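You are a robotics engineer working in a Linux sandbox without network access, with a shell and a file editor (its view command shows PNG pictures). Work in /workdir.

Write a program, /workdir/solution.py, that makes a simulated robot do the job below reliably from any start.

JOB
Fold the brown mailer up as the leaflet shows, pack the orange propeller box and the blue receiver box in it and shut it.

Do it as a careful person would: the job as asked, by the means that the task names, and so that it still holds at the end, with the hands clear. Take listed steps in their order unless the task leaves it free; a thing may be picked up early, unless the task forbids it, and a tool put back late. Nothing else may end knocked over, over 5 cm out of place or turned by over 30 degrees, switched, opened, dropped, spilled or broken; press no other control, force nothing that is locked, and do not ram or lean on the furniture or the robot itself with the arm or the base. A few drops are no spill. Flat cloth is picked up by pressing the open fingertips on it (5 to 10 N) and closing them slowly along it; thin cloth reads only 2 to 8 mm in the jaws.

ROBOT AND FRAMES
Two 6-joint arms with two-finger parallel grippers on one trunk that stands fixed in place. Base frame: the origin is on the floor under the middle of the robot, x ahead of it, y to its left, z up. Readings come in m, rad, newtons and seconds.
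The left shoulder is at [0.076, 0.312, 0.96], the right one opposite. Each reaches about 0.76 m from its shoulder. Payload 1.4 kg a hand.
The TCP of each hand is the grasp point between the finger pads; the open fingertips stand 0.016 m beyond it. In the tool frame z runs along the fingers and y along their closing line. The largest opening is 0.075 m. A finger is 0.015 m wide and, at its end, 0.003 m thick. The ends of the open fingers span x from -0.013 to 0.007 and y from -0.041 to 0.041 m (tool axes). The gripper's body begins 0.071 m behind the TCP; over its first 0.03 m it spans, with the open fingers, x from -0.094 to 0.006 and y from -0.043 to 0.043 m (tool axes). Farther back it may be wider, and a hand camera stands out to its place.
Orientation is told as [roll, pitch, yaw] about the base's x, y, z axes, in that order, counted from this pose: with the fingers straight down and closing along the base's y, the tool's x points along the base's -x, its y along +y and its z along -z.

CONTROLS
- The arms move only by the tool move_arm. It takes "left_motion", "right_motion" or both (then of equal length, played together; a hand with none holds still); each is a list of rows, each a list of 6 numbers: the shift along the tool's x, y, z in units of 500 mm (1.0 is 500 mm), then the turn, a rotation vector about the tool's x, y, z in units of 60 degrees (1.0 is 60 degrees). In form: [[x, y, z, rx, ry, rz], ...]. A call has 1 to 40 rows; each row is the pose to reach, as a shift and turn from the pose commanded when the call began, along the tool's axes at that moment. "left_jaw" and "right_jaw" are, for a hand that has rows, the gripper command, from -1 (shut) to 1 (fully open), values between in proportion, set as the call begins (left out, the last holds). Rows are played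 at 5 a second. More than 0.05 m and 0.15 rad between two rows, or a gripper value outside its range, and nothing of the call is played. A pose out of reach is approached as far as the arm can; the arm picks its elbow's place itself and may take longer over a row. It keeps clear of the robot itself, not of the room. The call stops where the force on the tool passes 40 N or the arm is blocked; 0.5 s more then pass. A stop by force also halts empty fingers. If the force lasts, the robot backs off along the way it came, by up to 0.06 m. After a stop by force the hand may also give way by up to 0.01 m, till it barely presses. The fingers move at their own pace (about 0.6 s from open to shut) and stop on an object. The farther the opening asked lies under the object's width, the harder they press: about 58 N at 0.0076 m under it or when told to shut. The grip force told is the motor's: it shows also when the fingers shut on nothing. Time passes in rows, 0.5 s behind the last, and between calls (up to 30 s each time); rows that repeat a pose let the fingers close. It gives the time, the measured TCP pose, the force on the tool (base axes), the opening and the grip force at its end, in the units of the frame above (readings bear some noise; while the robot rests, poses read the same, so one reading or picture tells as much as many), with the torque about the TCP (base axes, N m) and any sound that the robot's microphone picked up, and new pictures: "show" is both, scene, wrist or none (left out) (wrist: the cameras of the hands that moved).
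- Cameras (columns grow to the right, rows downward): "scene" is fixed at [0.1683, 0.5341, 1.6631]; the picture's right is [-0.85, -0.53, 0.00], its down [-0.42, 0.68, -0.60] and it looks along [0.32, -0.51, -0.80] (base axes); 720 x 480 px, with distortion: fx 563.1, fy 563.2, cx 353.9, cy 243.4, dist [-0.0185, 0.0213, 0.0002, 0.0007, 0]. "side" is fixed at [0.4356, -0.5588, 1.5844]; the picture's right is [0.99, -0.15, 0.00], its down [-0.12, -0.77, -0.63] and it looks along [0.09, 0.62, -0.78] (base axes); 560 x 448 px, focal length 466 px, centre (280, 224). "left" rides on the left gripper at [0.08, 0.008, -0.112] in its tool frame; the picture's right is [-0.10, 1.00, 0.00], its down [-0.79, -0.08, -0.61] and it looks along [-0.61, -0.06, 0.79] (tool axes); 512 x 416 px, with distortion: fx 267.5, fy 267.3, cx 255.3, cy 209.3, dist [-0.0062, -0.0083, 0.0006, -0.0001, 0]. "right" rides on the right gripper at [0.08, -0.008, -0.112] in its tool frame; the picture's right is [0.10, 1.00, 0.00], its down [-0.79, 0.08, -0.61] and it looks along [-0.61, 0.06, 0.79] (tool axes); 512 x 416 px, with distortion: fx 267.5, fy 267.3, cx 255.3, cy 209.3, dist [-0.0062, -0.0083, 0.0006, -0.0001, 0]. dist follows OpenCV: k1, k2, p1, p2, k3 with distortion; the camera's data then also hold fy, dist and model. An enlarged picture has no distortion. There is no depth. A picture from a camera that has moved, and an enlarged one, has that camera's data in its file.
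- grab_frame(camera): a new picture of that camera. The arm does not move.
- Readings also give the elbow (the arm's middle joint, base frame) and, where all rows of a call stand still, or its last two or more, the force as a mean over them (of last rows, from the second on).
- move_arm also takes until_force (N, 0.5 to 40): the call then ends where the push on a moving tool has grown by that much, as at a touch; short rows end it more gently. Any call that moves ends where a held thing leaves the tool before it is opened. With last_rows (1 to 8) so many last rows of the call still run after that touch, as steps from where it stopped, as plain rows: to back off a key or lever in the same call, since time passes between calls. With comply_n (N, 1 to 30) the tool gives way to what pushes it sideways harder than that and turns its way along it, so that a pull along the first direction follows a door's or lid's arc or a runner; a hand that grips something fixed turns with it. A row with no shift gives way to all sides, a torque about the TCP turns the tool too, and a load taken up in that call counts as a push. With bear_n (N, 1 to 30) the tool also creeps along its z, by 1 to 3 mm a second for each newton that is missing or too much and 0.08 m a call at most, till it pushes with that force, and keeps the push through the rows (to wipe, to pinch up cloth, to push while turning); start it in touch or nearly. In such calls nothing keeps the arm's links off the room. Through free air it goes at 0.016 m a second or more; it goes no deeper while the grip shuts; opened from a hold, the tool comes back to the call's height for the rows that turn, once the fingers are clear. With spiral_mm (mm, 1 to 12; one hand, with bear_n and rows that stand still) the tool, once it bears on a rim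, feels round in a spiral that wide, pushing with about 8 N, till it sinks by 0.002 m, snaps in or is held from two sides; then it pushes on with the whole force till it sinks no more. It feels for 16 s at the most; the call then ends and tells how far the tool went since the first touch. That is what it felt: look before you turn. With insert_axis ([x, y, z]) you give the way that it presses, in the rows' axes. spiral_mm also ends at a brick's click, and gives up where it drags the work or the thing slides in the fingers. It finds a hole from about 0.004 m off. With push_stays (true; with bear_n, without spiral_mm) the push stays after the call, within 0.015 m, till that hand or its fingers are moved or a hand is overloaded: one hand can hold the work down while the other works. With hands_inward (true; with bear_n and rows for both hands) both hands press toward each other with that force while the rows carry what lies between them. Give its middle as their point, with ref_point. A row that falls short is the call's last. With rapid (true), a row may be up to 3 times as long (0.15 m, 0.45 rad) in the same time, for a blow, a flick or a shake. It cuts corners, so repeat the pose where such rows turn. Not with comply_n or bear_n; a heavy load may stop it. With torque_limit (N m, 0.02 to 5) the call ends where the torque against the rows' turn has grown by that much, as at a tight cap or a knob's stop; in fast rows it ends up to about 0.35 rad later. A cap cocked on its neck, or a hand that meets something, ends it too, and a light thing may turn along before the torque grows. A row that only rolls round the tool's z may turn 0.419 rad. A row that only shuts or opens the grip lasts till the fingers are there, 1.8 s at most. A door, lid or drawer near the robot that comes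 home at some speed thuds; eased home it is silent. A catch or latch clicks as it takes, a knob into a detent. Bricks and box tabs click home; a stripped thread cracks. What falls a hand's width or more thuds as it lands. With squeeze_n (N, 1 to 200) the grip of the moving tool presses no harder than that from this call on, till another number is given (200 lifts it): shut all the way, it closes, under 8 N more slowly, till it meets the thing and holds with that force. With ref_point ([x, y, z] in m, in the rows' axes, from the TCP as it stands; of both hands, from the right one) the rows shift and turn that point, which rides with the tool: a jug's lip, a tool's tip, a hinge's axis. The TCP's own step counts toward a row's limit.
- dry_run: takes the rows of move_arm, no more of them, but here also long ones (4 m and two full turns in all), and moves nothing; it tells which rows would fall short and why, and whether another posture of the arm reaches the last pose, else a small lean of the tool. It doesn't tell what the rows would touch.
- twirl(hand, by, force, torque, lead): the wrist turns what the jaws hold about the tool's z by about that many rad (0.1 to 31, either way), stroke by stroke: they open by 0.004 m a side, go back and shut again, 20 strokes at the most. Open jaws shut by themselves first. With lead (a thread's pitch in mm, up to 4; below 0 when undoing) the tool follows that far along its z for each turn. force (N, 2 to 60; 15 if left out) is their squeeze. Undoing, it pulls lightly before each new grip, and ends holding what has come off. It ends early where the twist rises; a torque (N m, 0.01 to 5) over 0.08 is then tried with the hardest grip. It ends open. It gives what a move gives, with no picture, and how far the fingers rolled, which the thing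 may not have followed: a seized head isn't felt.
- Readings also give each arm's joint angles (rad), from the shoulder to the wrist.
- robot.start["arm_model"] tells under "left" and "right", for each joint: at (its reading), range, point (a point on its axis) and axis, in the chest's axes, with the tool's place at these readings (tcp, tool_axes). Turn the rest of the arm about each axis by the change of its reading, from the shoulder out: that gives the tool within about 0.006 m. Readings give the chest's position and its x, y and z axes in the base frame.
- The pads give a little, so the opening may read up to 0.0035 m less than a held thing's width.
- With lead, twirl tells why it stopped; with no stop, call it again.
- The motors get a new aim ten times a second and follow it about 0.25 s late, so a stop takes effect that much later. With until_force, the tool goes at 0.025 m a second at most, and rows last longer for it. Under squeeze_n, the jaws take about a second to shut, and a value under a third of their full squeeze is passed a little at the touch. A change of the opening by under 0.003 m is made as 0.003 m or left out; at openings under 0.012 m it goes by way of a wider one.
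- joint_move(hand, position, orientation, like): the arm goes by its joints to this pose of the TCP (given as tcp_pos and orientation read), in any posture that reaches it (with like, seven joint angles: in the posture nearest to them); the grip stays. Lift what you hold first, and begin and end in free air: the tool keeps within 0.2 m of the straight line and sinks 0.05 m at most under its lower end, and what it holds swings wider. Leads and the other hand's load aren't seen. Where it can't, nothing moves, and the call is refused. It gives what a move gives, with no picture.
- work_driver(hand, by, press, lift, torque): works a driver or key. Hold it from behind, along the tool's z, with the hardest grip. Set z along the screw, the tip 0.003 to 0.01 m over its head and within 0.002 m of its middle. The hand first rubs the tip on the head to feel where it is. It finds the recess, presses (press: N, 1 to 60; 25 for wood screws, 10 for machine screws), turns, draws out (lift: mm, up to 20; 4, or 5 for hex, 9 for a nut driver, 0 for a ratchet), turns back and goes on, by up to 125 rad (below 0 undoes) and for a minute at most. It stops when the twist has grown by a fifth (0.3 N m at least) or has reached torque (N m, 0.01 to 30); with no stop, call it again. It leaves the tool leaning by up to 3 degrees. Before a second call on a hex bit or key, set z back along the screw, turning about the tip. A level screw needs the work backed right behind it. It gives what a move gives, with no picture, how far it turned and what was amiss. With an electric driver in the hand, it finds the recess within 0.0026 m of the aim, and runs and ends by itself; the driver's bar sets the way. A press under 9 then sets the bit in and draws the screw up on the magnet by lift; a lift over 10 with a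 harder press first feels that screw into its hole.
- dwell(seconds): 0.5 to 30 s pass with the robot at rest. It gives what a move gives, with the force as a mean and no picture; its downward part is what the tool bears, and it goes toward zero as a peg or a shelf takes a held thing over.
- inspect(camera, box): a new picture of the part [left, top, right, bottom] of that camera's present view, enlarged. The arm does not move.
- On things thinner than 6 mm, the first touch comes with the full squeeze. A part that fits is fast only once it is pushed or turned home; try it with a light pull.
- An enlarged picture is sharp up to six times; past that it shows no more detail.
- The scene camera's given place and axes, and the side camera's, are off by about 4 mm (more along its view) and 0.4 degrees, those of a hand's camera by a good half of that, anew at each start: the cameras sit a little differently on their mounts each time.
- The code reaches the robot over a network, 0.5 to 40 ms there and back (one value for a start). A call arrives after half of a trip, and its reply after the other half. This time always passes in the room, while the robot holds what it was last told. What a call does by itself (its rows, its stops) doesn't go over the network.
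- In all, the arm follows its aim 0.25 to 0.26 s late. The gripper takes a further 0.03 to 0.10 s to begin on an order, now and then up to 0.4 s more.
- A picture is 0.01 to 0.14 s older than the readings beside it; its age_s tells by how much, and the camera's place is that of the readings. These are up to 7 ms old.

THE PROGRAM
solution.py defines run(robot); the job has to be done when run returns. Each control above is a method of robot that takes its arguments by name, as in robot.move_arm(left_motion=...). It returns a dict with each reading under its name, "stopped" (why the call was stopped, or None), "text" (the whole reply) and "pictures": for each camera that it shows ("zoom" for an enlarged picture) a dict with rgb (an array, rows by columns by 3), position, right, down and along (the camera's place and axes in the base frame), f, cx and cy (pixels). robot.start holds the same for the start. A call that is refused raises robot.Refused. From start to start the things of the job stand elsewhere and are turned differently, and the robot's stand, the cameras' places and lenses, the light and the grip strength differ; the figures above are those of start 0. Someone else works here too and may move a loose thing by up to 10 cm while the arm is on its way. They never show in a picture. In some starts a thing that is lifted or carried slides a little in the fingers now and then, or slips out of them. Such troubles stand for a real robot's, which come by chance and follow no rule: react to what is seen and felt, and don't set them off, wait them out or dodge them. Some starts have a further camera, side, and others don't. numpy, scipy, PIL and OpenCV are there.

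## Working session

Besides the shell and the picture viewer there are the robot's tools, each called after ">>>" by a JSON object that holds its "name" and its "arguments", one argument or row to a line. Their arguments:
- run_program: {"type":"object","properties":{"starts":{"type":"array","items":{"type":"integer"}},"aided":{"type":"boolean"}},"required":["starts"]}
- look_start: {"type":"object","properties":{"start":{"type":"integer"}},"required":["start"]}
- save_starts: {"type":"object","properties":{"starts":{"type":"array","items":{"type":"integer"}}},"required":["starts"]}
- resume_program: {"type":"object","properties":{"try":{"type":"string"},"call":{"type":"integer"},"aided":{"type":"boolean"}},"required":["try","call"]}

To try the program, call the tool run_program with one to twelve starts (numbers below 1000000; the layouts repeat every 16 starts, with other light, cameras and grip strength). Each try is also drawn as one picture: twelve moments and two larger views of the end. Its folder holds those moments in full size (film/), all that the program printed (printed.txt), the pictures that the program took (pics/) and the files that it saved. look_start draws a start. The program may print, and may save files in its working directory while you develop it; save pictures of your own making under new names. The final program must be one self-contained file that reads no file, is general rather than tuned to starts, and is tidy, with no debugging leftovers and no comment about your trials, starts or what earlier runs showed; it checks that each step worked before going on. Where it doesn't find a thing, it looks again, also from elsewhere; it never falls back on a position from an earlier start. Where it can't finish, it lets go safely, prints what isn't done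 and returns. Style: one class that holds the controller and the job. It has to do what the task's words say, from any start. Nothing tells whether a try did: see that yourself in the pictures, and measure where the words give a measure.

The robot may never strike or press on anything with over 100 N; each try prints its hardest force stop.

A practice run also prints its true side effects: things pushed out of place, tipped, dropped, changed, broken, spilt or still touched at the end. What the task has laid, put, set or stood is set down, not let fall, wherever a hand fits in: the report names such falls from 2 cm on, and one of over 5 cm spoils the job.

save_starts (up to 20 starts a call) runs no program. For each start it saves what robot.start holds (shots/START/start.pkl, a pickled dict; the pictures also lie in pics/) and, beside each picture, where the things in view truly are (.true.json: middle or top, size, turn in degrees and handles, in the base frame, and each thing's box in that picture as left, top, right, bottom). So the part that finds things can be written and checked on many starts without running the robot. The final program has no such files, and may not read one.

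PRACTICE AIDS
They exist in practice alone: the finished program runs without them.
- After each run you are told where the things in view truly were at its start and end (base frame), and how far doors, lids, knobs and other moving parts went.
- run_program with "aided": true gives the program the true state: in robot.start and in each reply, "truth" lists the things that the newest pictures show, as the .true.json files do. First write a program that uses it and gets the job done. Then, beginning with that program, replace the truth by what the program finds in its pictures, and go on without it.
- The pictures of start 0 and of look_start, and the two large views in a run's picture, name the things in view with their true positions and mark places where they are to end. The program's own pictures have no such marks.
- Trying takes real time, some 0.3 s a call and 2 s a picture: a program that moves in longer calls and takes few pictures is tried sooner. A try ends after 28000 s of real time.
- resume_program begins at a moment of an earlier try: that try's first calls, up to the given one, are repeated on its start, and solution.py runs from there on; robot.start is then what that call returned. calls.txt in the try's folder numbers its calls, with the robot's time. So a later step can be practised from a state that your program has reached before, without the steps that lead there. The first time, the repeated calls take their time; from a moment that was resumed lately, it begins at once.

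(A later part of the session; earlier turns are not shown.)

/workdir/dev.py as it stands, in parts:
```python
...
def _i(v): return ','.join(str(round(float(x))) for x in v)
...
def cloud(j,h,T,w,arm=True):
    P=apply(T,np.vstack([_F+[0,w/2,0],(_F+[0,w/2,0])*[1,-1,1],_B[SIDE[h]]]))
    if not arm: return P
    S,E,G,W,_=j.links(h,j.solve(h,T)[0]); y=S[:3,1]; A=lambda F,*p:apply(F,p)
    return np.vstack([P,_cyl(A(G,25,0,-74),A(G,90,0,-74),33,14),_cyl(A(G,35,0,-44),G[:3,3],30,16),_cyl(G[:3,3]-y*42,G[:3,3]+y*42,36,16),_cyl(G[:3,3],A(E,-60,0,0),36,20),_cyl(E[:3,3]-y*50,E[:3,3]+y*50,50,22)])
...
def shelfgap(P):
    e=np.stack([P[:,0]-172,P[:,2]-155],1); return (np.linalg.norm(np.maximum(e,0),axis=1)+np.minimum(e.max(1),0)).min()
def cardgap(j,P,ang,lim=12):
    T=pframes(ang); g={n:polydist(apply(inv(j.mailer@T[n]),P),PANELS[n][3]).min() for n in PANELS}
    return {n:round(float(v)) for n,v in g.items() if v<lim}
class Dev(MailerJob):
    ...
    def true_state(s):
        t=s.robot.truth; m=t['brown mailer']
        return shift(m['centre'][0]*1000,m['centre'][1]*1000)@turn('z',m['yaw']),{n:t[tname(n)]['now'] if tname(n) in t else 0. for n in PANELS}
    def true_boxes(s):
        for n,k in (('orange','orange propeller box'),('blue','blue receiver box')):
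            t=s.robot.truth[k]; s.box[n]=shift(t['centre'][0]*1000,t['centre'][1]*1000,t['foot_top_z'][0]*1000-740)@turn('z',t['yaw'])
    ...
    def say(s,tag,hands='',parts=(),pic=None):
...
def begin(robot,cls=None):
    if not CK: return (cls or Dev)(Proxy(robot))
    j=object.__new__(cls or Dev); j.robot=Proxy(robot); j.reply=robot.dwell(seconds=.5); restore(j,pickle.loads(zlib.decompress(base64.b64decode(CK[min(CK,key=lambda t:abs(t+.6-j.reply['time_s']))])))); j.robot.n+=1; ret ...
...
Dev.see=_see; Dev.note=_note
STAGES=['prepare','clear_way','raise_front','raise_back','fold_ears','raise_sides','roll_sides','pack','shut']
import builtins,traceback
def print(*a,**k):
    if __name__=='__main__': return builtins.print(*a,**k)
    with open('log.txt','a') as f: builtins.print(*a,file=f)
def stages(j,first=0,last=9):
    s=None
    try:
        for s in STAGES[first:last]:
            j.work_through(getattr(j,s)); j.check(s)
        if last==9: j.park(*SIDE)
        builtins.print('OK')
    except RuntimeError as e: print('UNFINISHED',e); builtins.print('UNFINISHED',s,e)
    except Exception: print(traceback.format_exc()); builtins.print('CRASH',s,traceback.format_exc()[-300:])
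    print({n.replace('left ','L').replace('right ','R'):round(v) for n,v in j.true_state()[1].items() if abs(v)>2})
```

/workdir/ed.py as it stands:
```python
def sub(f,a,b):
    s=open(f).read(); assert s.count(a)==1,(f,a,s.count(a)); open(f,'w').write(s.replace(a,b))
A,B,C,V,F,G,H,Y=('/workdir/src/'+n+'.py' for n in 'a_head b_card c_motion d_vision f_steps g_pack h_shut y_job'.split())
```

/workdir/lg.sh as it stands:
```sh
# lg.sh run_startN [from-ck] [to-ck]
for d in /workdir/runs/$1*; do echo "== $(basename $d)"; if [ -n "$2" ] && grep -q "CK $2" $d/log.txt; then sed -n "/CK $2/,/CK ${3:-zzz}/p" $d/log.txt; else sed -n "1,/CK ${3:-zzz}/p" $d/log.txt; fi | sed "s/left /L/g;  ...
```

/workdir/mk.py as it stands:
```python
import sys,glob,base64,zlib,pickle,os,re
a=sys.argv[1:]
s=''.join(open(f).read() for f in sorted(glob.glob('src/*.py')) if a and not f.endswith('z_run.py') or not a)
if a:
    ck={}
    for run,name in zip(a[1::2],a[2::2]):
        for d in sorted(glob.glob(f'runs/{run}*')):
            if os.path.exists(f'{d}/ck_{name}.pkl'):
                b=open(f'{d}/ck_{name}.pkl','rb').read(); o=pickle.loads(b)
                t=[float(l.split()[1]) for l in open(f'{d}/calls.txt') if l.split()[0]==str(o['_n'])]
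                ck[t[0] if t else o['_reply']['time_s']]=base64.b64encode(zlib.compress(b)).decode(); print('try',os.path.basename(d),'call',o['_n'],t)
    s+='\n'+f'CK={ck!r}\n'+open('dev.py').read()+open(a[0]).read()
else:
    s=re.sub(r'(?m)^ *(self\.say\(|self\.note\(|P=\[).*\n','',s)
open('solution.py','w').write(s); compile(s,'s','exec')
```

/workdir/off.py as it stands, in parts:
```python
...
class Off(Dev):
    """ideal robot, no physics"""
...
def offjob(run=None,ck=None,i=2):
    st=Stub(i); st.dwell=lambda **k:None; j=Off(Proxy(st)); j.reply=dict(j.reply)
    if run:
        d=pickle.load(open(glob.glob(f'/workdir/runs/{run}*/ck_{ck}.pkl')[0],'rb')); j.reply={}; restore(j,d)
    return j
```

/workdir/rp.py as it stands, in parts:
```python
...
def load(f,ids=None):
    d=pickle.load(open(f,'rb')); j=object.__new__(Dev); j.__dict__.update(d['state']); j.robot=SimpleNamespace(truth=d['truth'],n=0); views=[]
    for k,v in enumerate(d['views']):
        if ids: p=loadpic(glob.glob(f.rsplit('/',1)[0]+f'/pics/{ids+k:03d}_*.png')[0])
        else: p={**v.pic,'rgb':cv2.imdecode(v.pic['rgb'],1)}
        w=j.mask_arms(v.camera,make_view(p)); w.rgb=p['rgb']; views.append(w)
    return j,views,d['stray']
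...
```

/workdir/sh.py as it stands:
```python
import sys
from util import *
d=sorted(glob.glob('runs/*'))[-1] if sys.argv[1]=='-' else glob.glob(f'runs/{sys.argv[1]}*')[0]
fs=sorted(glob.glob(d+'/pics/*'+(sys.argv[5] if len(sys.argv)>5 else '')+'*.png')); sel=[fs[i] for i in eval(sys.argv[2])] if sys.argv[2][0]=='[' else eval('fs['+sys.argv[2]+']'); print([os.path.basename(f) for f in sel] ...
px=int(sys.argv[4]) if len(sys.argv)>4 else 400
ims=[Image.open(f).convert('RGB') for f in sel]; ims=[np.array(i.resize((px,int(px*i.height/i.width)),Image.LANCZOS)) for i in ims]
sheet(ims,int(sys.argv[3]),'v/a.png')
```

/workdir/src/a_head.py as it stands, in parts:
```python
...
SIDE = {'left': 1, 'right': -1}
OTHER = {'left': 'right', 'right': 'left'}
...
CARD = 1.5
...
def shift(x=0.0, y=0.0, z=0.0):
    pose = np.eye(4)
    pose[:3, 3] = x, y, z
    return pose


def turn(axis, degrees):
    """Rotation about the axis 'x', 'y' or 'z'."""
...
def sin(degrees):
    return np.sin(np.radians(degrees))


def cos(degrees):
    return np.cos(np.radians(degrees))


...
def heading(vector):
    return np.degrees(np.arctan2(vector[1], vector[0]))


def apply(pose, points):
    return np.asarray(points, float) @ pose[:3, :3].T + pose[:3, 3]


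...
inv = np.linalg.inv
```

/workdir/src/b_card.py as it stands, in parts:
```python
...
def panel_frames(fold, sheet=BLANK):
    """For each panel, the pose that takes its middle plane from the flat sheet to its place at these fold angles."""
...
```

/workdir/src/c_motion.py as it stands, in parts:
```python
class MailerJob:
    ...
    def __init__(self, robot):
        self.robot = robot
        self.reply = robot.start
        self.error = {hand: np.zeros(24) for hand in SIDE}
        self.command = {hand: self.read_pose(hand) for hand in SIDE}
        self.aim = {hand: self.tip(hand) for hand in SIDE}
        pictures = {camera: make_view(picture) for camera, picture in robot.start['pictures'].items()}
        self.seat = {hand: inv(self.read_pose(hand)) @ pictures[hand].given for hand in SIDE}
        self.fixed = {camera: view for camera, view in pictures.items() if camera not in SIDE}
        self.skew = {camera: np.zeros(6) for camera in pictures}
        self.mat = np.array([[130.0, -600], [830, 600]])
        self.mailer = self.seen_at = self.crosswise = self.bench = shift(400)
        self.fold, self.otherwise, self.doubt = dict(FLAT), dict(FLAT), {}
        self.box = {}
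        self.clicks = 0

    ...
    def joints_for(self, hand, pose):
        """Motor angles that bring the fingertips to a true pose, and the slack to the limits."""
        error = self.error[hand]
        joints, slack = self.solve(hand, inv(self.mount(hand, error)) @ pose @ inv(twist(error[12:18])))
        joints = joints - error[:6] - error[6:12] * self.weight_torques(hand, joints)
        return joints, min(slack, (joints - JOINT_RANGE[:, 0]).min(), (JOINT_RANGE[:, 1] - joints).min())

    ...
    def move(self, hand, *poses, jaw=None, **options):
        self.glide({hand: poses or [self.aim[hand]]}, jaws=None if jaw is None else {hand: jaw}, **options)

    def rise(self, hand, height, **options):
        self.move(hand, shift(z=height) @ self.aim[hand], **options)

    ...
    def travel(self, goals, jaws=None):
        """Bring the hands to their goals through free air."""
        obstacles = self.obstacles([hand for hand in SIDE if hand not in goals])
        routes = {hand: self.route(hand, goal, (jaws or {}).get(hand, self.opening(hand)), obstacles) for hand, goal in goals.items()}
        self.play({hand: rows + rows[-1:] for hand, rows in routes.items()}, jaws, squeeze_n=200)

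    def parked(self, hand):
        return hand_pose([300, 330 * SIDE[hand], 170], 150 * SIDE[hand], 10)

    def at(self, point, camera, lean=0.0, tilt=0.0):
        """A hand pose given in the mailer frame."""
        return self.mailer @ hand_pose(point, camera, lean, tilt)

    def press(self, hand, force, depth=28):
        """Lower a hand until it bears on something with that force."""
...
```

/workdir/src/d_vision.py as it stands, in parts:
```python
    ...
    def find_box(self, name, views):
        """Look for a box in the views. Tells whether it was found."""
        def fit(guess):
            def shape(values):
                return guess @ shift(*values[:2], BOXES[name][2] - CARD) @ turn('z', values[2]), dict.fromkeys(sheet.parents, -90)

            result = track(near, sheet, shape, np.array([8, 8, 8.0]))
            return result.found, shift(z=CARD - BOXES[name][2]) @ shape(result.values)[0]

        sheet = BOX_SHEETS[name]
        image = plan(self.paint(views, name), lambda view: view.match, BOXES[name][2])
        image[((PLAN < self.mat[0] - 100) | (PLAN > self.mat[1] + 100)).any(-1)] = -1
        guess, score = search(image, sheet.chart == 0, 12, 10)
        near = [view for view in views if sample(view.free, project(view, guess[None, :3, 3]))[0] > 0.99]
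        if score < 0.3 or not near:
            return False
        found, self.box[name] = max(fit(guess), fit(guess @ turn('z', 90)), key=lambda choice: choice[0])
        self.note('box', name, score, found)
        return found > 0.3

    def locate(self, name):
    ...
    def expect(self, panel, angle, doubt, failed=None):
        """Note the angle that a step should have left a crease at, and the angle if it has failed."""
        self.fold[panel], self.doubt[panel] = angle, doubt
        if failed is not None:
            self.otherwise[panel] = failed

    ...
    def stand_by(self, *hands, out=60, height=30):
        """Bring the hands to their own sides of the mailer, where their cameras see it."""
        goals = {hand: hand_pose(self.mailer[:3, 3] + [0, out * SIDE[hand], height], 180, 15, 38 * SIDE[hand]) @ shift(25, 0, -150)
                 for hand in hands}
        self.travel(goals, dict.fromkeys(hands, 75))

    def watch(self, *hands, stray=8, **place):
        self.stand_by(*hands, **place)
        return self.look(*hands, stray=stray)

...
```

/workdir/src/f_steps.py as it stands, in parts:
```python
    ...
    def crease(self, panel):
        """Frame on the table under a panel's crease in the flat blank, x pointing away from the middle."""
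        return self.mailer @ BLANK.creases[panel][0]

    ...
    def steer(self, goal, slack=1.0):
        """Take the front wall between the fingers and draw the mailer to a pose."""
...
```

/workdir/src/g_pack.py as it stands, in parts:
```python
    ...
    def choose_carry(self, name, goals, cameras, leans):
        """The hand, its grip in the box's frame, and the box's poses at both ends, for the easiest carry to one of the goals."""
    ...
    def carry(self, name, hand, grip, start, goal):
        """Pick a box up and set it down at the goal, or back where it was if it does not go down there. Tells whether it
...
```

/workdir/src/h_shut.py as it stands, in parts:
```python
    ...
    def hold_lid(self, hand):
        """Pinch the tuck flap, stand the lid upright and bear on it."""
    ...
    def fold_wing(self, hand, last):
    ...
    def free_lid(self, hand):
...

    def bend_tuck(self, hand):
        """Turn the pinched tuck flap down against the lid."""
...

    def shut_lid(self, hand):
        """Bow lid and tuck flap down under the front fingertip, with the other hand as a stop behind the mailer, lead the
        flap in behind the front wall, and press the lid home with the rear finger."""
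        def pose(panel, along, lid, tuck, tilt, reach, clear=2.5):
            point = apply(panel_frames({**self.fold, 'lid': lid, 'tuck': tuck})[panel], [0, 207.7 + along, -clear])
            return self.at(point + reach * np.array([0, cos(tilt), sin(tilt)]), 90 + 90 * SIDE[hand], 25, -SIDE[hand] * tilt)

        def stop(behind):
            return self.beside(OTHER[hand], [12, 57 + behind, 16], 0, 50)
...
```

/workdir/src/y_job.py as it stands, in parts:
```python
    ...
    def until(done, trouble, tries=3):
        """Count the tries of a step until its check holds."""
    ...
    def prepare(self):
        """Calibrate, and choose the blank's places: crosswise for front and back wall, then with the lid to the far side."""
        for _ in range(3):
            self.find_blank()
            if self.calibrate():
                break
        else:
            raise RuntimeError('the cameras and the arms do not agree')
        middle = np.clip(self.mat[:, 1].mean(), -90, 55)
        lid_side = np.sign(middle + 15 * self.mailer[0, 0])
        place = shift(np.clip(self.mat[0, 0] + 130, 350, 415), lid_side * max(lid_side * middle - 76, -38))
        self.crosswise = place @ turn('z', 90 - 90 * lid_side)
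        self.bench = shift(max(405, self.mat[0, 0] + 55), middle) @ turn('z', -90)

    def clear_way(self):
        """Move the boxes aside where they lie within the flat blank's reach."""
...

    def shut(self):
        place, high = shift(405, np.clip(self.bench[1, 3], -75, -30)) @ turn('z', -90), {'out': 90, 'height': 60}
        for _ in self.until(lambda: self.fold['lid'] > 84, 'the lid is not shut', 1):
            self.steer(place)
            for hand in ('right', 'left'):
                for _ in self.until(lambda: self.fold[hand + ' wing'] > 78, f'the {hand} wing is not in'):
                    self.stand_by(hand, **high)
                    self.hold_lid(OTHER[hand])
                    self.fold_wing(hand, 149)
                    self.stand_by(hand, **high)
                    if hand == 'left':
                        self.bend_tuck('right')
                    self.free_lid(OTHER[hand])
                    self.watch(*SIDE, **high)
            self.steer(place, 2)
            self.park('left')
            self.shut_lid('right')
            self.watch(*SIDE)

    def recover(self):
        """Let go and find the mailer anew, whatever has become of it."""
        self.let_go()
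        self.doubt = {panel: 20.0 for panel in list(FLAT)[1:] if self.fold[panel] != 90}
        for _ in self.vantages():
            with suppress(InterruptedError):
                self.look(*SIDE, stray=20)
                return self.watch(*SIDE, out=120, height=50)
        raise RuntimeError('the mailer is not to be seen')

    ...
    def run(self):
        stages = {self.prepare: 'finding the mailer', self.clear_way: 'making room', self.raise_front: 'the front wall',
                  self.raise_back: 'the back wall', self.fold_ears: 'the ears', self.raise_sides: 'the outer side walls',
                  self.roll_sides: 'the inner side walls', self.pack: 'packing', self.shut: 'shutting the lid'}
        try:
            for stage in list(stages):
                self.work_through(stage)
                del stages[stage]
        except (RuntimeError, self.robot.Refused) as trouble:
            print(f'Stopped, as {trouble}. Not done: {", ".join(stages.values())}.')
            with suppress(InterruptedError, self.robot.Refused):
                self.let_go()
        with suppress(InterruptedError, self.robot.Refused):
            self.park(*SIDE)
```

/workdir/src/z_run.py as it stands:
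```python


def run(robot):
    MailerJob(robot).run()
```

```bash
cd /workdir && cat > t.py <<'E'
exec(open('rp.py').read())
j=offjob('076_start4','roll_sides')
j2,views,_=load('runs/076_start4/look_499.pkl')
M,f=j2.true_state(); j.mailer=M; j2.true_boxes(); j.box=j2.box; j.fold=dict(f); j.fold['lid']=-19; j.fold['tuck']=8
ch=j.choose_carry('orange',[M@shift(0,9,CARD)],(0,180),(15,5,28,36)); hand,grip,start,goal=ch
print(hand,grip,inv(M)@start)
j.aim['right']=j.parked('right')
op=Off.play
def pl(s,paths,jaws=None,**o):
    for h in paths:
        print('call',len(paths[h]))
        for T in paths[h]:
            if o.get('squeeze_n')!=200: print(_i((inv(M)@T)[:3,3]),round(heading((inv(M)@T)[:,0])),cardgap(s,cloud(s,h,T,37),j.fold,25))
    op(s,paths,jaws,**o); s.reply[hand+'_grip_width']=.037
Off.play=pl
j.carry('orange',*ch)
E
python t.py
```

```text
left [[-1.   0.   0.3  0. ]
 [ 0.   1.   0.   0. ]
 [-0.3  0.  -1.   4. ]
 [ 0.   0.   0.   1. ]] [[  -1.    -0.     0.  -266.8]
 [   0.    -1.     0.    51.4]
 [   0.     0.     1.     0. ]
 [   0.     0.     0.     1. ]]
call 31
call 6
-267,51,28 -2 {'left wing': 25}
-267,51,20 -2 {'left wing': 23}
-267,51,12 -2 {'left wing': 22}
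-267,51,4 -2 {'left wing': 20}
-267,51,4 -2 {'left wing': 20}
-267,51,4 -2 {'left wing': 20}
call 7
-267,51,4 -2 {'left wing': 20}
-267,51,4 -2 {'left wing': 20}
-267,51,4 -2 {'left wing': 20}
-267,51,4 -2 {'left wing': 20}
-267,51,4 -2 {'left wing': 20}
-267,51,4 -2 {'left wing': 20}
-267,51,4 -2 {'left wing': 20}
call 53
-267,51,28 -2 {'left wing': 25}
-264,50,28 -7 {}
-262,49,28 -12 {}
-259,48,28 -17 {}
-257,47,28 -21 {}
-254,46,28 -26 {}
-252,45,28 -31 {}
-249,43,28 -36 {}
-247,42,28 -41 {}
-244,41,28 -45 {}
-242,40,28 -50 {}
-240,39,28 -55 {}
-237,38,28 -60 {}
-235,36,29 -64 {}
-232,35,29 -69 {}
-230,34,29 -74 {}
-227,33,29 -79 {}
-225,32,29 -83 {}
-222,31,29 -88 {}
-220,30,29 -93 {}
-217,28,29 -98 {}
-215,27,29 -103 {}
-212,26,29 -107 {}
-210,25,29 -112 {'left wing': 18}
-207,24,29 -117 {'left wing': 9}
-205,23,29 -122 {'left wing': 1}
-202,22,29 -127 {'left wing': 3}
-200,20,29 -131 {'left wing': 1}
-197,19,29 -136 {'left wing': 1}
-195,18,29 -141 {'left wing': 2}
-192,17,29 -146 {'left wing': 2}
-190,16,29 -151 {'left wing': 2}
-187,15,29 -155 {'left wing': 0}
-185,14,29 -160 {'left wing': 0}
-182,12,29 -165 {'left wing': 2}
-180,11,29 -170 {'left wing': 10}
-177,10,29 -175 {'left wing': 18}
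-175,9,30 180 {}
-170,9,42 180 {}
-165,9,54 180 {}
-160,9,66 180 {}
-155,9,78 180 {}
-136,9,78 180 {}
-116,9,78 180 {}
-97,9,78 180 {'left back ear': 24, 'left outer': 22, 'left top': 22, 'left inner': 23}
-77,9,78 180 {'left back ear': 20, 'left outer': 19, 'left top': 19, 'left inner': 19}
-58,9,78 180 {}
-39,9,78 180 {}
-19,9,78 180 {}
0,9,78 180 {}
0,9,78 180 {}
0,9,78 180 {}
0,9,78 180 {}
call 12
0,9,70 180 {'back': 24, 'lid': 24}
0,9,63 180 {'back': 22, 'lid': 22}
0,9,56 180 {'back': 20, 'lid': 20, 'tuck': 24}
0,9,48 180 {'back': 19, 'lid': 19, 'tuck': 17}
0,9,41 180 {'back': 17, 'lid': 17, 'tuck': 11}
0,9,34 180 {'back': 15, 'lid': 15, 'tuck': 4}
0,9,26 180 {'floor': 24, 'back': 13, 'lid': 13, 'tuck': 2}
0,9,19 180 {'floor': 17, 'back': 11, 'lid': 10, 'tuck': 0}
0,9,12 180 {'floor': 10, 'front': 25, 'back': 8, 'lid': 8, 'tuck': 1, 'right wing': 23}
0,9,4 180 {'floor': 3, 'front': 22, 'back': 6, 'lid': 5, 'tuck': 3, 'right wing': 21}
0,9,4 180 {'floor': 3, 'front': 22, 'back': 6, 'lid': 5, 'tuck': 3, 'right wing': 21}
0,9,4 180 {'floor': 3, 'front': 22, 'back': 6, 'lid': 5, 'tuck': 3, 'right wing': 21}
call 4
call 5
0,9,24 180 {'floor': 22, 'back': 12, 'lid': 12, 'tuck': 1}
0,9,43 180 {'back': 18, 'lid': 18, 'tuck': 13}
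0,9,61 180 {'back': 21, 'lid': 21}
0,9,80 180 {}
0,9,80 180 {}
```

```bash
cd /workdir && cp -r src old/src_076 && cat > t.py <<'E'
from ed import *
s=open(H).read()
i=s.index('    def shut_lid(')
s=s[:i]+'''    def astride(self, hand, along, lid, tuck, tilt, width, clear=1.5):
        """A hand whose fingers straddle the tuck flap's crease. The front fingertip is on the flap, `along` from the crease,
        or, where that is negative, the rear one is on the lid."""
        point = apply(panel_frames({**self.fold, 'lid': lid, 'tuck': tuck})['tuck' if along > 0 else 'lid'], [0, 207.7 + along, -clear])
        return self.at(point + np.sign(along) * width / 2 * np.array([0, cos(tilt), sin(tilt)]), 90 + 90 * SIDE[hand], 25, -SIDE[hand] * tilt)

    def crease_tuck(self, hand):
        """Bow the tuck flap down under the front fingertip, then squeeze it against the lid."""
        P=['lid','tuck']; Z=((0,20,90),130)
        lid, tuck = self.fold['lid'], self.fold['tuck']
        start = self.astride(hand, 45, lid, tuck, 15, 60, 14)
        self.travel({hand: shift(z=20) @ start}, {hand: 60})
        self.move(hand, start, *[self.astride(hand, 44 - 6 * k, lid + k * (4 - lid), tuck + k * (104 - tuck), 15 - 9 * k, 60)
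                                 for k in np.linspace(0, 1, 12)], pace=6)
        self.say('bow',hand[0],P,Z)
        for lid, tuck, width in ((5, 112, 50), (6, 120, 42), (8, 128, 32), (10, 140, 25), (12, 152, 18)):
            self.move(hand, self.astride(hand, 36, lid, tuck, 0, width), jaw=width, pace=5)
            self.say(tuck,hand[0],P,Z)
        self.robot.dwell(seconds=8)

    def shut_lid(self, hand):
        """Lead the pinched tuck flap in behind the front wall, let it go, and press the lid home with the rear finger."""
        P=['lid','tuck']; Z=((0,20,90),130)
        for lid, tilt, width in ((14, 0, 28), (24, 4, 28), (35, 12, 28), (46, 21, 29), (55, 28, 31), (62, 26, 35), (68, 20, 40),
                                 (74, 10, 52), (82, 3, 62), (90, 0, 62)):
            self.move(hand, self.astride(hand, -35, lid, 0, tilt, width), jaw=width, pace=6)
            self.say(lid,hand[0],P,Z)
        self.press(hand, 10, 8)
        self.say('pressed',hand[0],P,Z)
        self.robot.dwell(seconds=8)
        self.rise(hand, 50)
        self.say('off',hand[0],P,Z)
        self.expect('lid', 90, 12, 50)
        self.expect('tuck', 89, 8, 80)
'''
open(H,'w').write(s)
s=open(Y).read()
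i=s.index('    def shut(self)'); k=s.index('    def recover(')
s=s[:i]+'''    def fold_wings(self):
        for hand in ('right', 'left'):
            for _ in self.until(lambda: self.fold[hand + ' wing'] > 80, f'the {hand} wing is not in'):
                self.steer(self.shutting, 1 if hand == 'right' else 2.5)
                self.stand_by(hand, out=90, height=60)
                self.hold_lid(OTHER[hand])
                self.fold_wing(hand, 149)
                self.free_lid(OTHER[hand])
                self.watch(*SIDE, out=90, height=60)

    def fold_tuck(self):
        for _ in self.until(lambda: self.fold['tuck'] > 48, 'the tuck flap is not folded'):
            self.steer(self.shutting, 2.5)
            self.stand_by('left', out=90, height=60)
            self.hold_lid('right')
            self.bend_tuck('right')
            self.free_lid('right')
            self.watch(*SIDE, out=90, height=60)

    def shut(self):
        for _ in self.until(lambda: self.fold['lid'] > 84, 'the lid is not shut', 1):
            self.steer(self.shutting, 2)
            self.stand_by('left', out=130, height=60)
            self.crease_tuck('right')
            self.shut_lid('right')
            self.watch(*SIDE)

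'''+s[k:]
s=s.replace("self.pack: 'packing', self.shut:","self.pack: 'packing', self.fold_wings: 'the wings',\n                  self.fold_tuck: 'the tuck flap', self.shut:")
s=s.replace("""middle) @ turn('z', -90)
""","""middle) @ turn('z', -90)
        self.shutting = shift(405, np.clip(middle, -75, -30)) @ turn('z', -90)
""")
open(Y,'w').write(s)
sub(C,"self.crosswise = self.bench = shift(400)","self.crosswise = self.bench = self.shutting = shift(400)")
sub(V,"return found > 0.3\n","return found > 0.15\n")
sub('dev.py',"'pack','shut']","'pack','fold_wings','fold_tuck','shut']")
sub('dev.py',"last=9):","last=11):")
sub('dev.py',"if last==9:","if last==11:")
E
python t.py
cat > x.py <<'E'
def run(robot):
    j=begin(robot); j.VERB=1; j.QUIET=1; j.shutting=shift(405, np.clip(j.bench[1,3], -75, -30)) @ turn('z', -90); stages(j,8)
E
python mk.py x.py 076 pack
```

```text
try 076_start2 call 579 [982.6]
try 076_start4 call 559 [952.5]
```

>>> {"name": "resume_program", "arguments": {
  "try": "076_start4",
  "call": 559,
  "aided": true
}}

```text
start 4: the program ran to its end; ended at 1187 s after 147 calls; force stops 0; side effects: none; picture: runs/077_start4/film.png
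truly, at the start (base frame, m): brown mailer middle [0.464, -0.021, 0.741], turned -173.0 degrees; orange propeller box middle [0.525, 0.203, 0.748], turned 83.0 degrees; brown mailer inside top [0.465, -0.025, 0.742], turned -173.0 degrees; blue receiver box middle [0.522, -0.341, 0.748], turned 143.0 degrees; quadcopter motor middle [0.334, -0.52, 0.754], turned 30.0 degrees; quadcopter motor middle [0.334, -0.585, 0.754], turned -50.0 degrees; yellow flight battery middle [0.409, -0.515, 0.75], turned -78.0 degrees; orange propeller middle [0.489, -0.515, 0.768], turned -95.0 degrees; arm middle [0.406, 0.605, 0.763], turned -140.0 degrees; blue propeller middle [0.544, -0.515, 0.768], turned -92.0 degrees; scrap tray middle [0.469, 0.395, 0.755], turned -90.0 degrees; long peg board middle [0.544, -0.515, 0.755], turned -90.0 degrees; gold thumb nut middle [0.459, 0.596, 0.768], turned -90.0 degrees; white aerial middle [0.599, -0.515, 0.79], turned -90.0 degrees; quadcopter frame middle [0.469, -0.756, 0.76], turned -90.0 degrees; top deck middle [0.459, 0.65, 0.766], turned -90.0 degrees
truly, at the end (base frame, m): brown mailer middle [0.424, -0.043, 0.741], turned -90.0 degrees; orange propeller box middle [0.45, -0.023, 0.75], turned -91.0 degrees; brown mailer inside top [0.428, -0.043, 0.742], turned -90.0 degrees; blue receiver box middle [0.401, -0.044, 0.75], turned 90.0 degrees; brown mailer left wall top middle [0.424, 0.041, 0.798], turned to 90.1 degrees (shut 90.0, open 0.0); brown mailer right wall top middle [0.424, -0.126, 0.798], turned to 89.1 degrees (shut 90.0, open 0.0); brown mailer left lid wing middle [0.419, 0.035, 0.79], turned to 88.8 degrees (shut 90.0, open 0.0); brown mailer right lid wing middle [0.419, -0.121, 0.79], turned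 to 88.6 degrees (shut 90.0, open 0.0); brown mailer left front ear middle [0.395, 0.041, 0.768], turned to 89.4 degrees (shut 90.0, open 0.0); brown mailer right front ear middle [0.395, -0.126, 0.768], turned to 89.4 degrees (shut 90.0, open 0.0); brown mailer left outer wall middle [0.424, 0.043, 0.77], turned to 89.5 degrees (shut 90.0, open 0.0); brown mailer right outer wall middle [0.424, -0.129, 0.77], turned to 89.5 degrees (shut 90.0, open 0.0); brown mailer left inner wall middle [0.424, 0.038, 0.77], turned to 89.2 degrees (shut 90.0, open 0.0); brown mailer right inner wall middle [0.424, -0.124, 0.77], turned to 90.2 degrees (shut 90.0, open 0.0); brown mailer left back ear middle [0.452, 0.041, 0.767], turned to 89.5 degrees (shut 90.0, open 0.0); brown mailer right back ear middle [0.452, -0.126, 0.767], turned to 89.5 degrees (shut 90.0, open 0.0)
truly, parts that move: brown mailer right lid wing turns from 90 (shut) to 0 (open) degrees: 0 at the start, 0 to 146.3 on the way, 88.6 at the end; brown mailer tuck flap turns from 90 (shut) to 0 (open) degrees: -0 at the start, -0 to 154.9 on the way, 101 at the end; brown mailer right back ear turns from 90 (shut) to 0 (open) degrees: 0 at the start, -18.4 to 144.4 on the way, 89.5 at the end; brown mailer lid turns from 90 (shut) to 0 (open) degrees: -0 at the start, -59.4 to 91.4 on the way, 75.2 at the end; brown mailer right inner wall turns from 90 (shut) to 0 (open) degrees: -0 at the start, -0.1 to 103.1 on the way, 90.2 at the end; brown mailer front wall turns from 90 (shut) to 0 (open) degrees: 0 at the start, 0 to 145.4 on the way, 89.4 at the end; brown mailer left front ear turns from 90 (shut) to 0 (open) degrees: -0 at the start, -16.4 to 146.3 on the way, 89.4 at the end; brown mailer left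 outer wall turns from 90 (shut) to 0 (open) degrees: -0 at the start, -0.2 to 93 on the way, 89.5 at the end
UNFINISHED shut the lid is not shut
```

```bash
cd /workdir && sh lg.sh 077; python sh.py - "[-24,-23,-22,-20,-18,-16,-14,-13,-12,-11,-10,-9,-8,-7,-6,-5]" 4 360
```

```text
== 077_start4
572 look eici 0.46 [-4.8 -1.9] 0 
586 borne l -17,52,188 e 1,10,13 F -2,-2,6 w 1 | -4,37 | 6,16,0,0
589 look ici 0.45 [-4.6 -1.9] 0 
594 wing off | 87,-5,37 | 6,3,0,0
601 look eici 0.45 [-5.2 -2.3] 0 
615 borne r 18,53,186 e 0,12,12 F 1,-1,6 w 1 | -8,40 | 4,10,0,0
618 look eci 0.49 [-5.  -1.7] 0 
623 wing off | 89,-8,41 | 4,3,0,0
630 look eici 0.46 [-4.6 -2.5] 0 
CK fold_wings 630 t 1085.4
644 borne r 19,53,185 e 1,12,12 F 3,0,5 w 1 | -11,43 | 4,5,0,0
647 look eci 0.50 [-4.2 -2.5] 0 
649 bent r 18,60,163 e 0,1,8 F 0,0,3 w 1 | -16,96 | 3,2,0,6
658 look eici 0.47 [-5.1 -2.4] 0 
CK fold_tuck 658 t 1127.7
662 bow r 1,35,153 e 1,-2,3 F 1,0,3 w 60 | 14,96 | 5,2,0,0
664 112 r 2,29,143 e 2,-5,1 F 2,-2,1 w 50 | 17,105 | 5,2,0,0
666 120 r 2,25,138 e 2,-6,1 F -1,0,2 w 42 | 20,118 | 5,2,0,0
668 128 r 1,22,134 e 1,-5,2 F 1,-2,2 w 32 | 27,119 | 5,2,0,6
670 140 r 1,23,128 e 1,-4,3 F 0,-1,4 w 25 | 34,126 | 4,3,0,10
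672 152 r 1,24,123 e 1,-4,2 F 1,-3,2 w 16 | 36,152 | 4,3,0,8
675 14 r 1,24,122 e 1,1,1 F -1,1,2 w 26 | 15,143 | 4,1,0,0
677 24 r 0,14,117 e 0,2,1 F 0,2,2 w 26 | 21,143 | 4,-1,0,0
679 35 r 0,3,110 e 0,2,1 F -1,1,2 w 26 | 31,143 | 5,-1,0,0
681 46 r 1,-6,100 e 1,2,1 F -1,1,1 w 27 | 41,144 | 5,-1,0,0
683 55 r 1,-12,92 e 1,3,3 F 0,1,1 w 30 | 49,140 | 5,-1,0,0
685 62 r 1,-16,87 e 1,5,5 F 1,-1,1 w 35 | 54,134 | 4,-1,0,0
687 68 r 0,-22,81 e 0,5,4 F 2,-1,2 w 40 | 60,124 | 4,-2,0,0
689 74 r -1,-30,77 e -1,6,4 F 1,0,2 w 52 | 66,105 | 3,-4,0,0
691 82 r -1,-38,70 e -1,6,3 F 1,0,2 w 62 | 77,100 | 3,-6,0,0
693 90 r -1,-38,62 e -1,6,3 F 0,1,3 w 62 | 87,94 | 3,-6,0,0
698 pressed r -1,-39,58 e -1,6,6 F 1,-1,12 w 62 | 91,91 | 3,-6,0,0
701 off r 2,-44,102 e 2,1,0 F -2,0,0 w 62 | 75,101 | 3,-6,0,0
706 look eici 0.48 [-5.5 -2.7] 0 
UNFINISHED the lid is not shut
{front: 89, back: 91, lid: 75, tuck: 101, Lfront ear: 89, Lback ear: 90, Louter: 90, Ltop: 90, Linner: 89, Lwing: 89, Rfront ear: 89, Rback ear: 90, R
['709_zoom.png', '710_zoom.png', '714_zoom.png', '718_zoom.png', '722_zoom.png', '728_zoom.png', '732_zoom.png', '734_zoom.png', '736_zoom.png', '738_zoom.png', '740_zoom.png', '742_zoom.png', '744_zoom.png', '746_zoom.png', '751_zoom.png', '754_zoom.png']
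```

View /workdir/v/a.png

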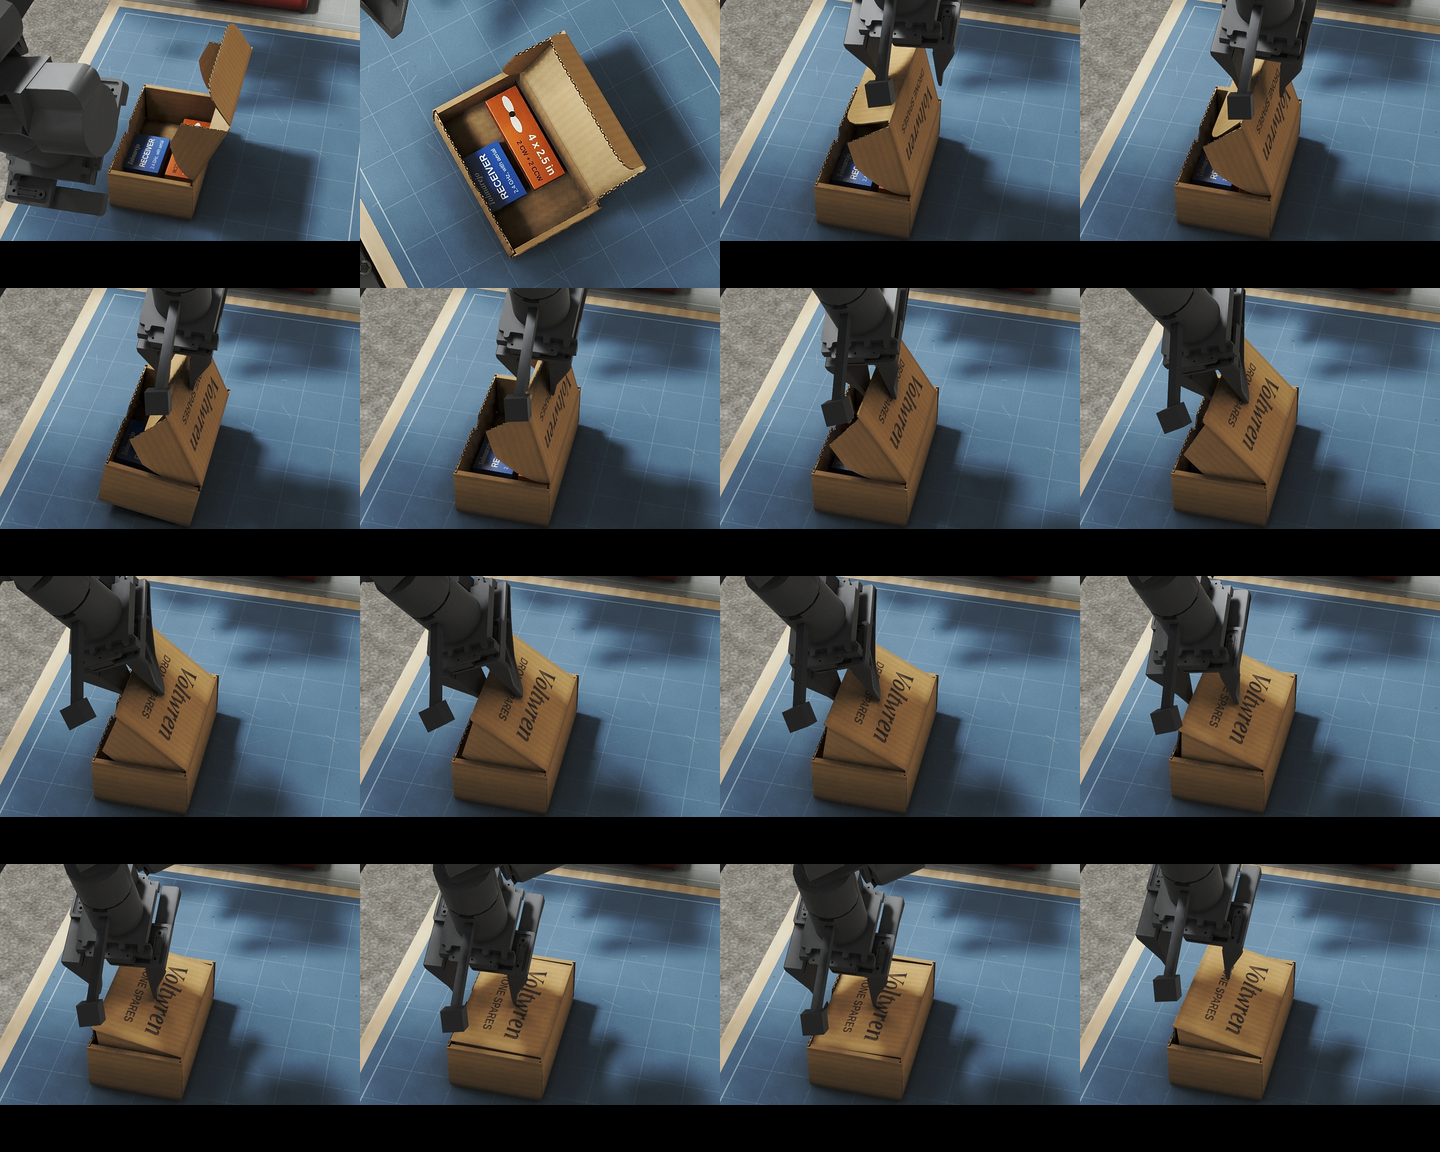

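```bash
cd /workdir && grep -l "pressed" runs/*/log.txt runs/*/printed.txt 2>/dev/null | while read f; do echo "== $f"; grep -E " (bow2?|64|52|40|30|24|23|14|5|open|pressed|off) r|SOUND" $f | tail -16 | awk -F'|' '{printf "%s;", $2}'; echo; done
```

```text
== runs/075_start3/log.txt
;; 90,93,86,89,89,89,89 ; 11,93 ; 25,73 ; 33,73 ; 39,78 ; 47,78 ; 51,77 ; 53,77 ; 61,76 ; 66,75 ; 68,68 ; 69,54 ; 70,54 ; 55,54 ;
== runs/076_start2/log.txt
;; 90,88,91,89,89,89,89 ; 6,101 ; 11,111 ; 24,117 ; 32,120 ; 35,120 ; 31,112 ; 30,113 ; 32,115 ; 37,119 ; 34,123 ; 31,95 ; 33,104 ; 8,71 ;
== runs/076_start4/log.txt
;; 90,89,90,89,89,89,89 ; 18,80 ; 23,91 ; 38,94 ; 53,94 ; 61,94 ; 67,94 ; 69,94 ; 77,87 ; 84,80 ; 83,79 ; 75,55 ; 87,48 ; 57,46 ;
== runs/077_start4/log.txt
 14,96 ; 15,143 ; 21,143 ; 91,91 ; 75,101 ;
== runs/062_start2/printed.txt
;;;
== runs/063_start2/printed.txt
;;;;
== runs/064_start2/printed.txt
;;;;;;;;;;;;;
```

```bash
cd /workdir && for r in 062 063 064; do echo == $r; tail -22 runs/${r}_start2/printed.txt | cut -c1-220; done
```

```text
== 062
425 borne r [ 16.8  50.  185.2] e [-1.2 12.2 11.8] F [ 3. -1.  5.] w 1.1 [-14.2, 46.0] [ 0. -3.] 0 0
429 wing on l [-49.9  35.6 119.6] e [-2.1 -2.6  0.5] F [-0. -2.  1.] w 0.0 r [ 16.7  53.  185.1] e [-1.3 12.2 11.7] F [ 1. -0.  4.] w 1.1 [147.2, -14.6, 46.3] [0. 0.] 0 0
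432 wing off [87.5, -14.7, 46.4] [0. 0.] 0 0
CK wing2 434 t 732.2
436 bent r [ 16.1  56.4 161.5] e [-1.9  0.5  6.2] F [ 2. -0.  2.] w 1.1 [-25.0, 97.7] [-1. -1.] 0 0
441 free [-23.0, 56.2, 87.5] [0. 0.] 0 0
CK tuck 441 t 746.6
444 bow1 r [ -0.8  76.3 175.3] e [-0.8  1.8  1.3] F [-0.  3.  3.] w 52.4 [-8.8, 75.3] [0. 0.] 0 0
446 bow2 r [ -0.1  15.3 138.8] e [-0.1 -6.1  0.1] F [-0.  0.  2.] w 52.4 [34.7, 77.5] [0. 9.] 0 0
448 v r [ -0.1  -6.7 113.2] e [-0.1 -1.2  0.2] F [-1.  1.  1.] w 34.6 [53.7, 64.9] [ 0. 24.] 1 0
450 v54 r [  0.6 -22.   89.4] e [ 0.6 -1.1 -0.9] F [-0.  2.  0.] w 34.6 [68.7, 64.6] [ 0. 24.] 1 0
452 v70 r [ -0. -28.  69.] e [-0.  -0.9 -0.3] F [ 1. -0.  2.] w 34.6 [80.5, 64.5] [ 0. 24.] 0 0
454 turned r [ -0.8 -35.   80. ] e [-0.8  3.1  0.4] F [ 1. -1.  1.] w 34.6 [78.5, 56.1] [ 1. 19.] -2 0
457 home r [ -0.4 -47.8  63.9] e [-0.4  3.1  4.9] F [ 3. -2. 12.] w 53.6 [87.6, 42.8] [ 2. 13.] -2 0
458 pressed r [ -0.4 -47.8  63.9] e [-0.4  3.1  4.9] F [ 3. -2. 12.] w 53.6 [87.6, 42.7] [ 2. 13.] -2 0
461 off r [  0.4 -50.7 107.7] e [ 0.4  0.2 -1.3] F [-0.  1. -2.] w 53.6 [62.7, 45.0] [ 2. 13.] -2 0
464 end [54.1, 45.4, 90.8] [ 3. 13.] -1 0
== 063
444 bow1 r [ -0.2  76.6 181.3] e [-0.2  0.6  0.7] F [1. 1. 1.] w 52.4 [-15.7, 81.2] [0. 0.] 0 0
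446 bow2 r [ -0.1  36.8 160.3] e [-0.1 -0.4 -0.1] F [-1.  1.  2.] w 52.4 [6.6, 104.2] [0. 0.] 0 0
450 stop l [-12.7  55.5  16.2] e [-0.7 -1.5  0.2] F [ 1.  2. -1.] w 0.0 r [  0.   36.5 160.1] e [ 0.  -0.7 -0.3] F [0. 1. 1.] w 52.4 [6.9, 104.1] [0. 0.] 0 0
452 30 l [-12.6  55.6  16.2] e [-0.6 -1.4  0.2] F [-0.  1. -1.] w 0.0 r [  0.3  -4.6 124.6] e [ 0.3 -4.4 -2.4] F [1. 1. 0.] w 52.4 [39.8, 102.5] [0. 1.] 0 0
454 54 l [-12.6  55.9  16.2] e [-0.6 -1.1  0.2] F [ 0.  3. -1.] w 0.0 r [  1.1 -21.7  89.5] e [ 1.1 -5.3 -2.1] F [ 1. -2.  1.] w 52.4 [62.3, 99.1] [0. 1.] 0 0
456 66 l [-12.5  56.3  16.2] e [-0.5 -0.7  0.2] F [-0.  2. -1.] w 0.0 r [  1.4 -25.3  71.4] e [ 1.4 -5.7 -0.5] F [ 1. -2.  5.] w 52.8 [73.9, 92.0] [0. 2.] 0 0
458 turned r [  1.5 -24.2  67.2] e [ 1.5 -5.8 -0.4] F [ 1. -3.  3.] w 52.4 [83.1, 71.6] [0. 3.] 1 0
461 open r [ -1.3 -31.1  73.5] e [-1.3  4.7  1. ] F [0. 1. 2.] w 74.9 [76.7, 61.5] [0. 2.] 1 0
464 pressed r [ -1.2 -32.6  63.1] e [-1.2  5.3  4.5] F [ 2. -1.  9.] w 74.5 [87.3, 53.6] [0. 1.] 1 0
468 off r [ -0.  -37.8 106.1] e [-0.   0.1 -2.5] F [-0. -0. -1.] w 74.5 [55.4, 51.7] [ 0. -2.] -1 0
471 end [55.4, 51.7, 90.9] [ 0. -2.] -1 0
== 064
444 bow2 r [  0.2  36.4 161.1] e [ 0.2 -0.8  0.8] F [0. 0. 2.] w 52.4 [6.5, 102.3] [0. 0.] 0 0
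448 stop l [-12.8  54.1  16.3] e [-0.8 -2.9  0.3] F [ 1.  2. -1.] w 0.0 r [  0.2  36.1 161. ] e [ 0.2 -1.1  0.6] F [-0.  0.  2.] w 52.4 [6.7, 102.2] [0. 0.] 0 0
450 64 r [  0.   33.1 154.4] e [ 0.  -0.4  1. ] F [1. 0. 3.] w 52.4 [9.8, 111.8] [0. 0.] 0 0
452 52 r [  0.1  14.  140.5] e [ 0.1 -3.7 -1.5] F [-0.  0.  2.] w 52.4 [24.9, 113.7] [0. 0.] 0 0
454 40 r [  0.4   1.8 126.6] e [ 0.5 -5.  -1.6] F [ 0. -0.  2.] w 52.4 [36.9, 117.0] [0. 0.] 0 0
456 30 r [  0.9  -5.4 113.3] e [ 1.3 -5.5 -1.1] F [ 0. -0.  1.] w 52.4 [46.5, 117.9] [0. 0.] 0 0
458 24 r [  0.5  -9.2 104.1] e [ 1.5 -5.7 -1.7] F [ 1. -3.  3.] w 52.8 [52.8, 117.9] [0. 0.] 0 0
460 23 r [  0.1  -9.9 103.1] e [ 1.5 -6.2 -1.3] F [ 1. -1.  2.] w 52.4 [53.1, 117.4] [0. 0.] 0 0
462 14 r [ -0.1 -13.6  89.7] e [ 1.4 -5.7 -1. ] F [-1. -2.  2.] w 52.4 [60.4, 116.2] [0. 0.] 0 0
464 5 r [ -0.4 -15.4  75. ] e [ 1.  -5.  -1.5] F [ 1. -2.  2.] w 52.4 [68.0, 114.6] [0. 0.] 0 0
466 5 r [ -0.5 -12.2  73.1] e [ 0.6 -2.4  1.1] F [ 2. -3.  4.] w 52.1 [71.2, 117.1] [0. 1.] 0 0
469 open r [ -2.1 -29.6  73.1] e [-2.1  6.2  0.6] F [0. 2. 1.] w 74.9 [74.3, 101.6] [-1. -6.] 1 0
474 pressed r [ -1.8 -31.5  60.1] e [-1.8  6.5  5.6] F [ 1. -1. 10.] w 74.9 [91.1, 88.5] [-1. -6.] 1 0
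479 off r [  1.3 -37.8 102.6] e [ 1.3  0.1 -1.8] F [ 0.  1. -0.] w 74.9 [91.5, 88.0] [-1. -5.] 1 0
482 end [91.5, 88.0, 89.4] [-1. -5.] 1 0
```

```bash
cd /workdir && cat > t.py <<'E'
exec(open('rp.py').read())
j=offjob('077_start4','fold_tuck')
for x,y in ((405,-75),(405,-30),(425,-30),(440,-40),(380,-50)):
  j.mailer=shift(x,y)@turn('z',-90)
  print(x,y,[[round(j.joints_for('right',j.astride('right',36,L,T,t,w))[1],2) for L,T,t,w in ((-23,56,10,60),(-10,80,0,60),(0,100,-15,60),(0,100,-25,60),(5,116,-20,42),(5,116,-27,42),(5,116,-33,42),(62,116,30,42))]])
E
python t.py
```

```text
405 -75 [[np.float64(0.56), np.float64(0.42), np.float64(0.13), np.float64(-0.34), np.float64(0.08), np.float64(-0.19), np.float64(-0.43), np.float64(0.62)]]
405 -30 [[np.float64(0.53), np.float64(0.4), np.float64(0.09), np.float64(-0.31), np.float64(0.04), np.float64(-0.29), np.float64(-0.47), np.float64(0.75)]]
425 -30 [[np.float64(0.35), np.float64(0.32), np.float64(-0.16), np.float64(-0.6), np.float64(-0.2), np.float64(-0.47), np.float64(-0.77), np.float64(0.81)]]
440 -40 [[np.float64(0.22), np.float64(0.19), np.float64(-0.25), np.float64(-0.77), np.float64(-0.28), np.float64(-0.64), np.float64(-0.95), np.float64(0.83)]]
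380 -50 [[np.float64(0.62), np.float64(0.49), np.float64(0.23), np.float64(-0.08), np.float64(0.19), np.float64(-0.02), np.float64(-0.27), np.float64(0.61)]]
```

```bash
cd /workdir && cat > t.py <<'E'
exec(open('rp.py').read())
j=offjob('077_start4','fold_tuck')
def astride(self, hand, along, lid, tuck, tilt, width, lean,clear=1.5):
        point = apply(panel_frames({**self.fold, 'lid': lid, 'tuck': tuck})['tuck' if along > 0 else 'lid'], [0, 207.7 + along, -clear])
        return self.at(point + np.sign(along) * width / 2 * np.array([0, cos(tilt), sin(tilt)]), 90 + 90 * SIDE[hand], lean, -SIDE[hand] * tilt)
for lean in (35,45):
 for x,y,a in ((405,-75,-90),(405,-30,-90),(425,-30,-90),(440,-40,-90),(380,-50,-90),(405,-30,-105),(425,-30,-105),(405,-30,-75)):
  j.mailer=shift(x,y)@turn('z',a)
  print(lean,x,y,a,[round(float(j.joints_for('right',astride(j,'right',36,L,T,t,w,lean))[1]),2) for L,T,t,w in ((-23,56,10,60),(-10,80,0,60),(0,100,-15,60),(0,100,-25,60),(5,116,-20,42),(5,116,-27,42),(5,116,-33,42),(62,116,30,42))],round(shelfgap(cloud(j,'right',astride(j,'right',36,62,116,30,42,lean),42))))
E
python t.py
```

```text
35 405 -75 -90 [0.68, 0.55, 0.28, -0.03, 0.23, 0.02, -0.22, 0.53] 107
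35 405 -30 -90 [0.69, 0.58, 0.3, -0.05, 0.26, 0.02, -0.31, 0.63] 106
35 425 -30 -90 [0.63, 0.51, 0.19, -0.25, 0.14, -0.23, -0.41, 0.7] 117
35 440 -40 -90 [0.49, 0.44, 0.07, -0.43, 0.02, -0.3, -0.6, 0.73] 127
35 380 -50 -90 [0.76, 0.64, 0.39, 0.13, 0.35, 0.16, -0.01, 0.5] 84
35 405 -30 -105 [0.88, 0.8, 0.62, 0.41, 0.6, 0.45, 0.31, 0.68] 101
35 425 -30 -105 [0.83, 0.75, 0.55, 0.31, 0.53, 0.36, 0.19, 0.74] 109
35 405 -30 -75 [0.45, 0.3, -0.13, -0.53, -0.21, -0.39, -0.7, 0.67] 107
45 405 -75 -90 [0.79, 0.67, 0.41, 0.14, 0.37, 0.18, -0.0, 0.47] 96
45 405 -30 -90 [0.83, 0.74, 0.5, 0.22, 0.45, 0.26, 0.07, 0.55] 93
45 425 -30 -90 [0.79, 0.68, 0.41, 0.07, 0.36, 0.13, -0.15, 0.62] 106
45 440 -40 -90 [0.72, 0.61, 0.31, -0.17, 0.26, -0.01, -0.27, 0.66] 116
45 380 -50 -90 [0.82, 0.76, 0.55, 0.31, 0.51, 0.34, 0.18, 0.42] 82
45 405 -30 -105 [0.96, 0.88, 0.73, 0.63, 0.69, 0.61, 0.55, 0.54] 80
45 425 -30 -105 [0.95, 0.88, 0.73, 0.62, 0.68, 0.61, 0.53, 0.61] 89
45 405 -30 -75 [0.52, 0.38, 0.03, -0.36, -0.03, -0.37, -0.46, 0.65] 113
```

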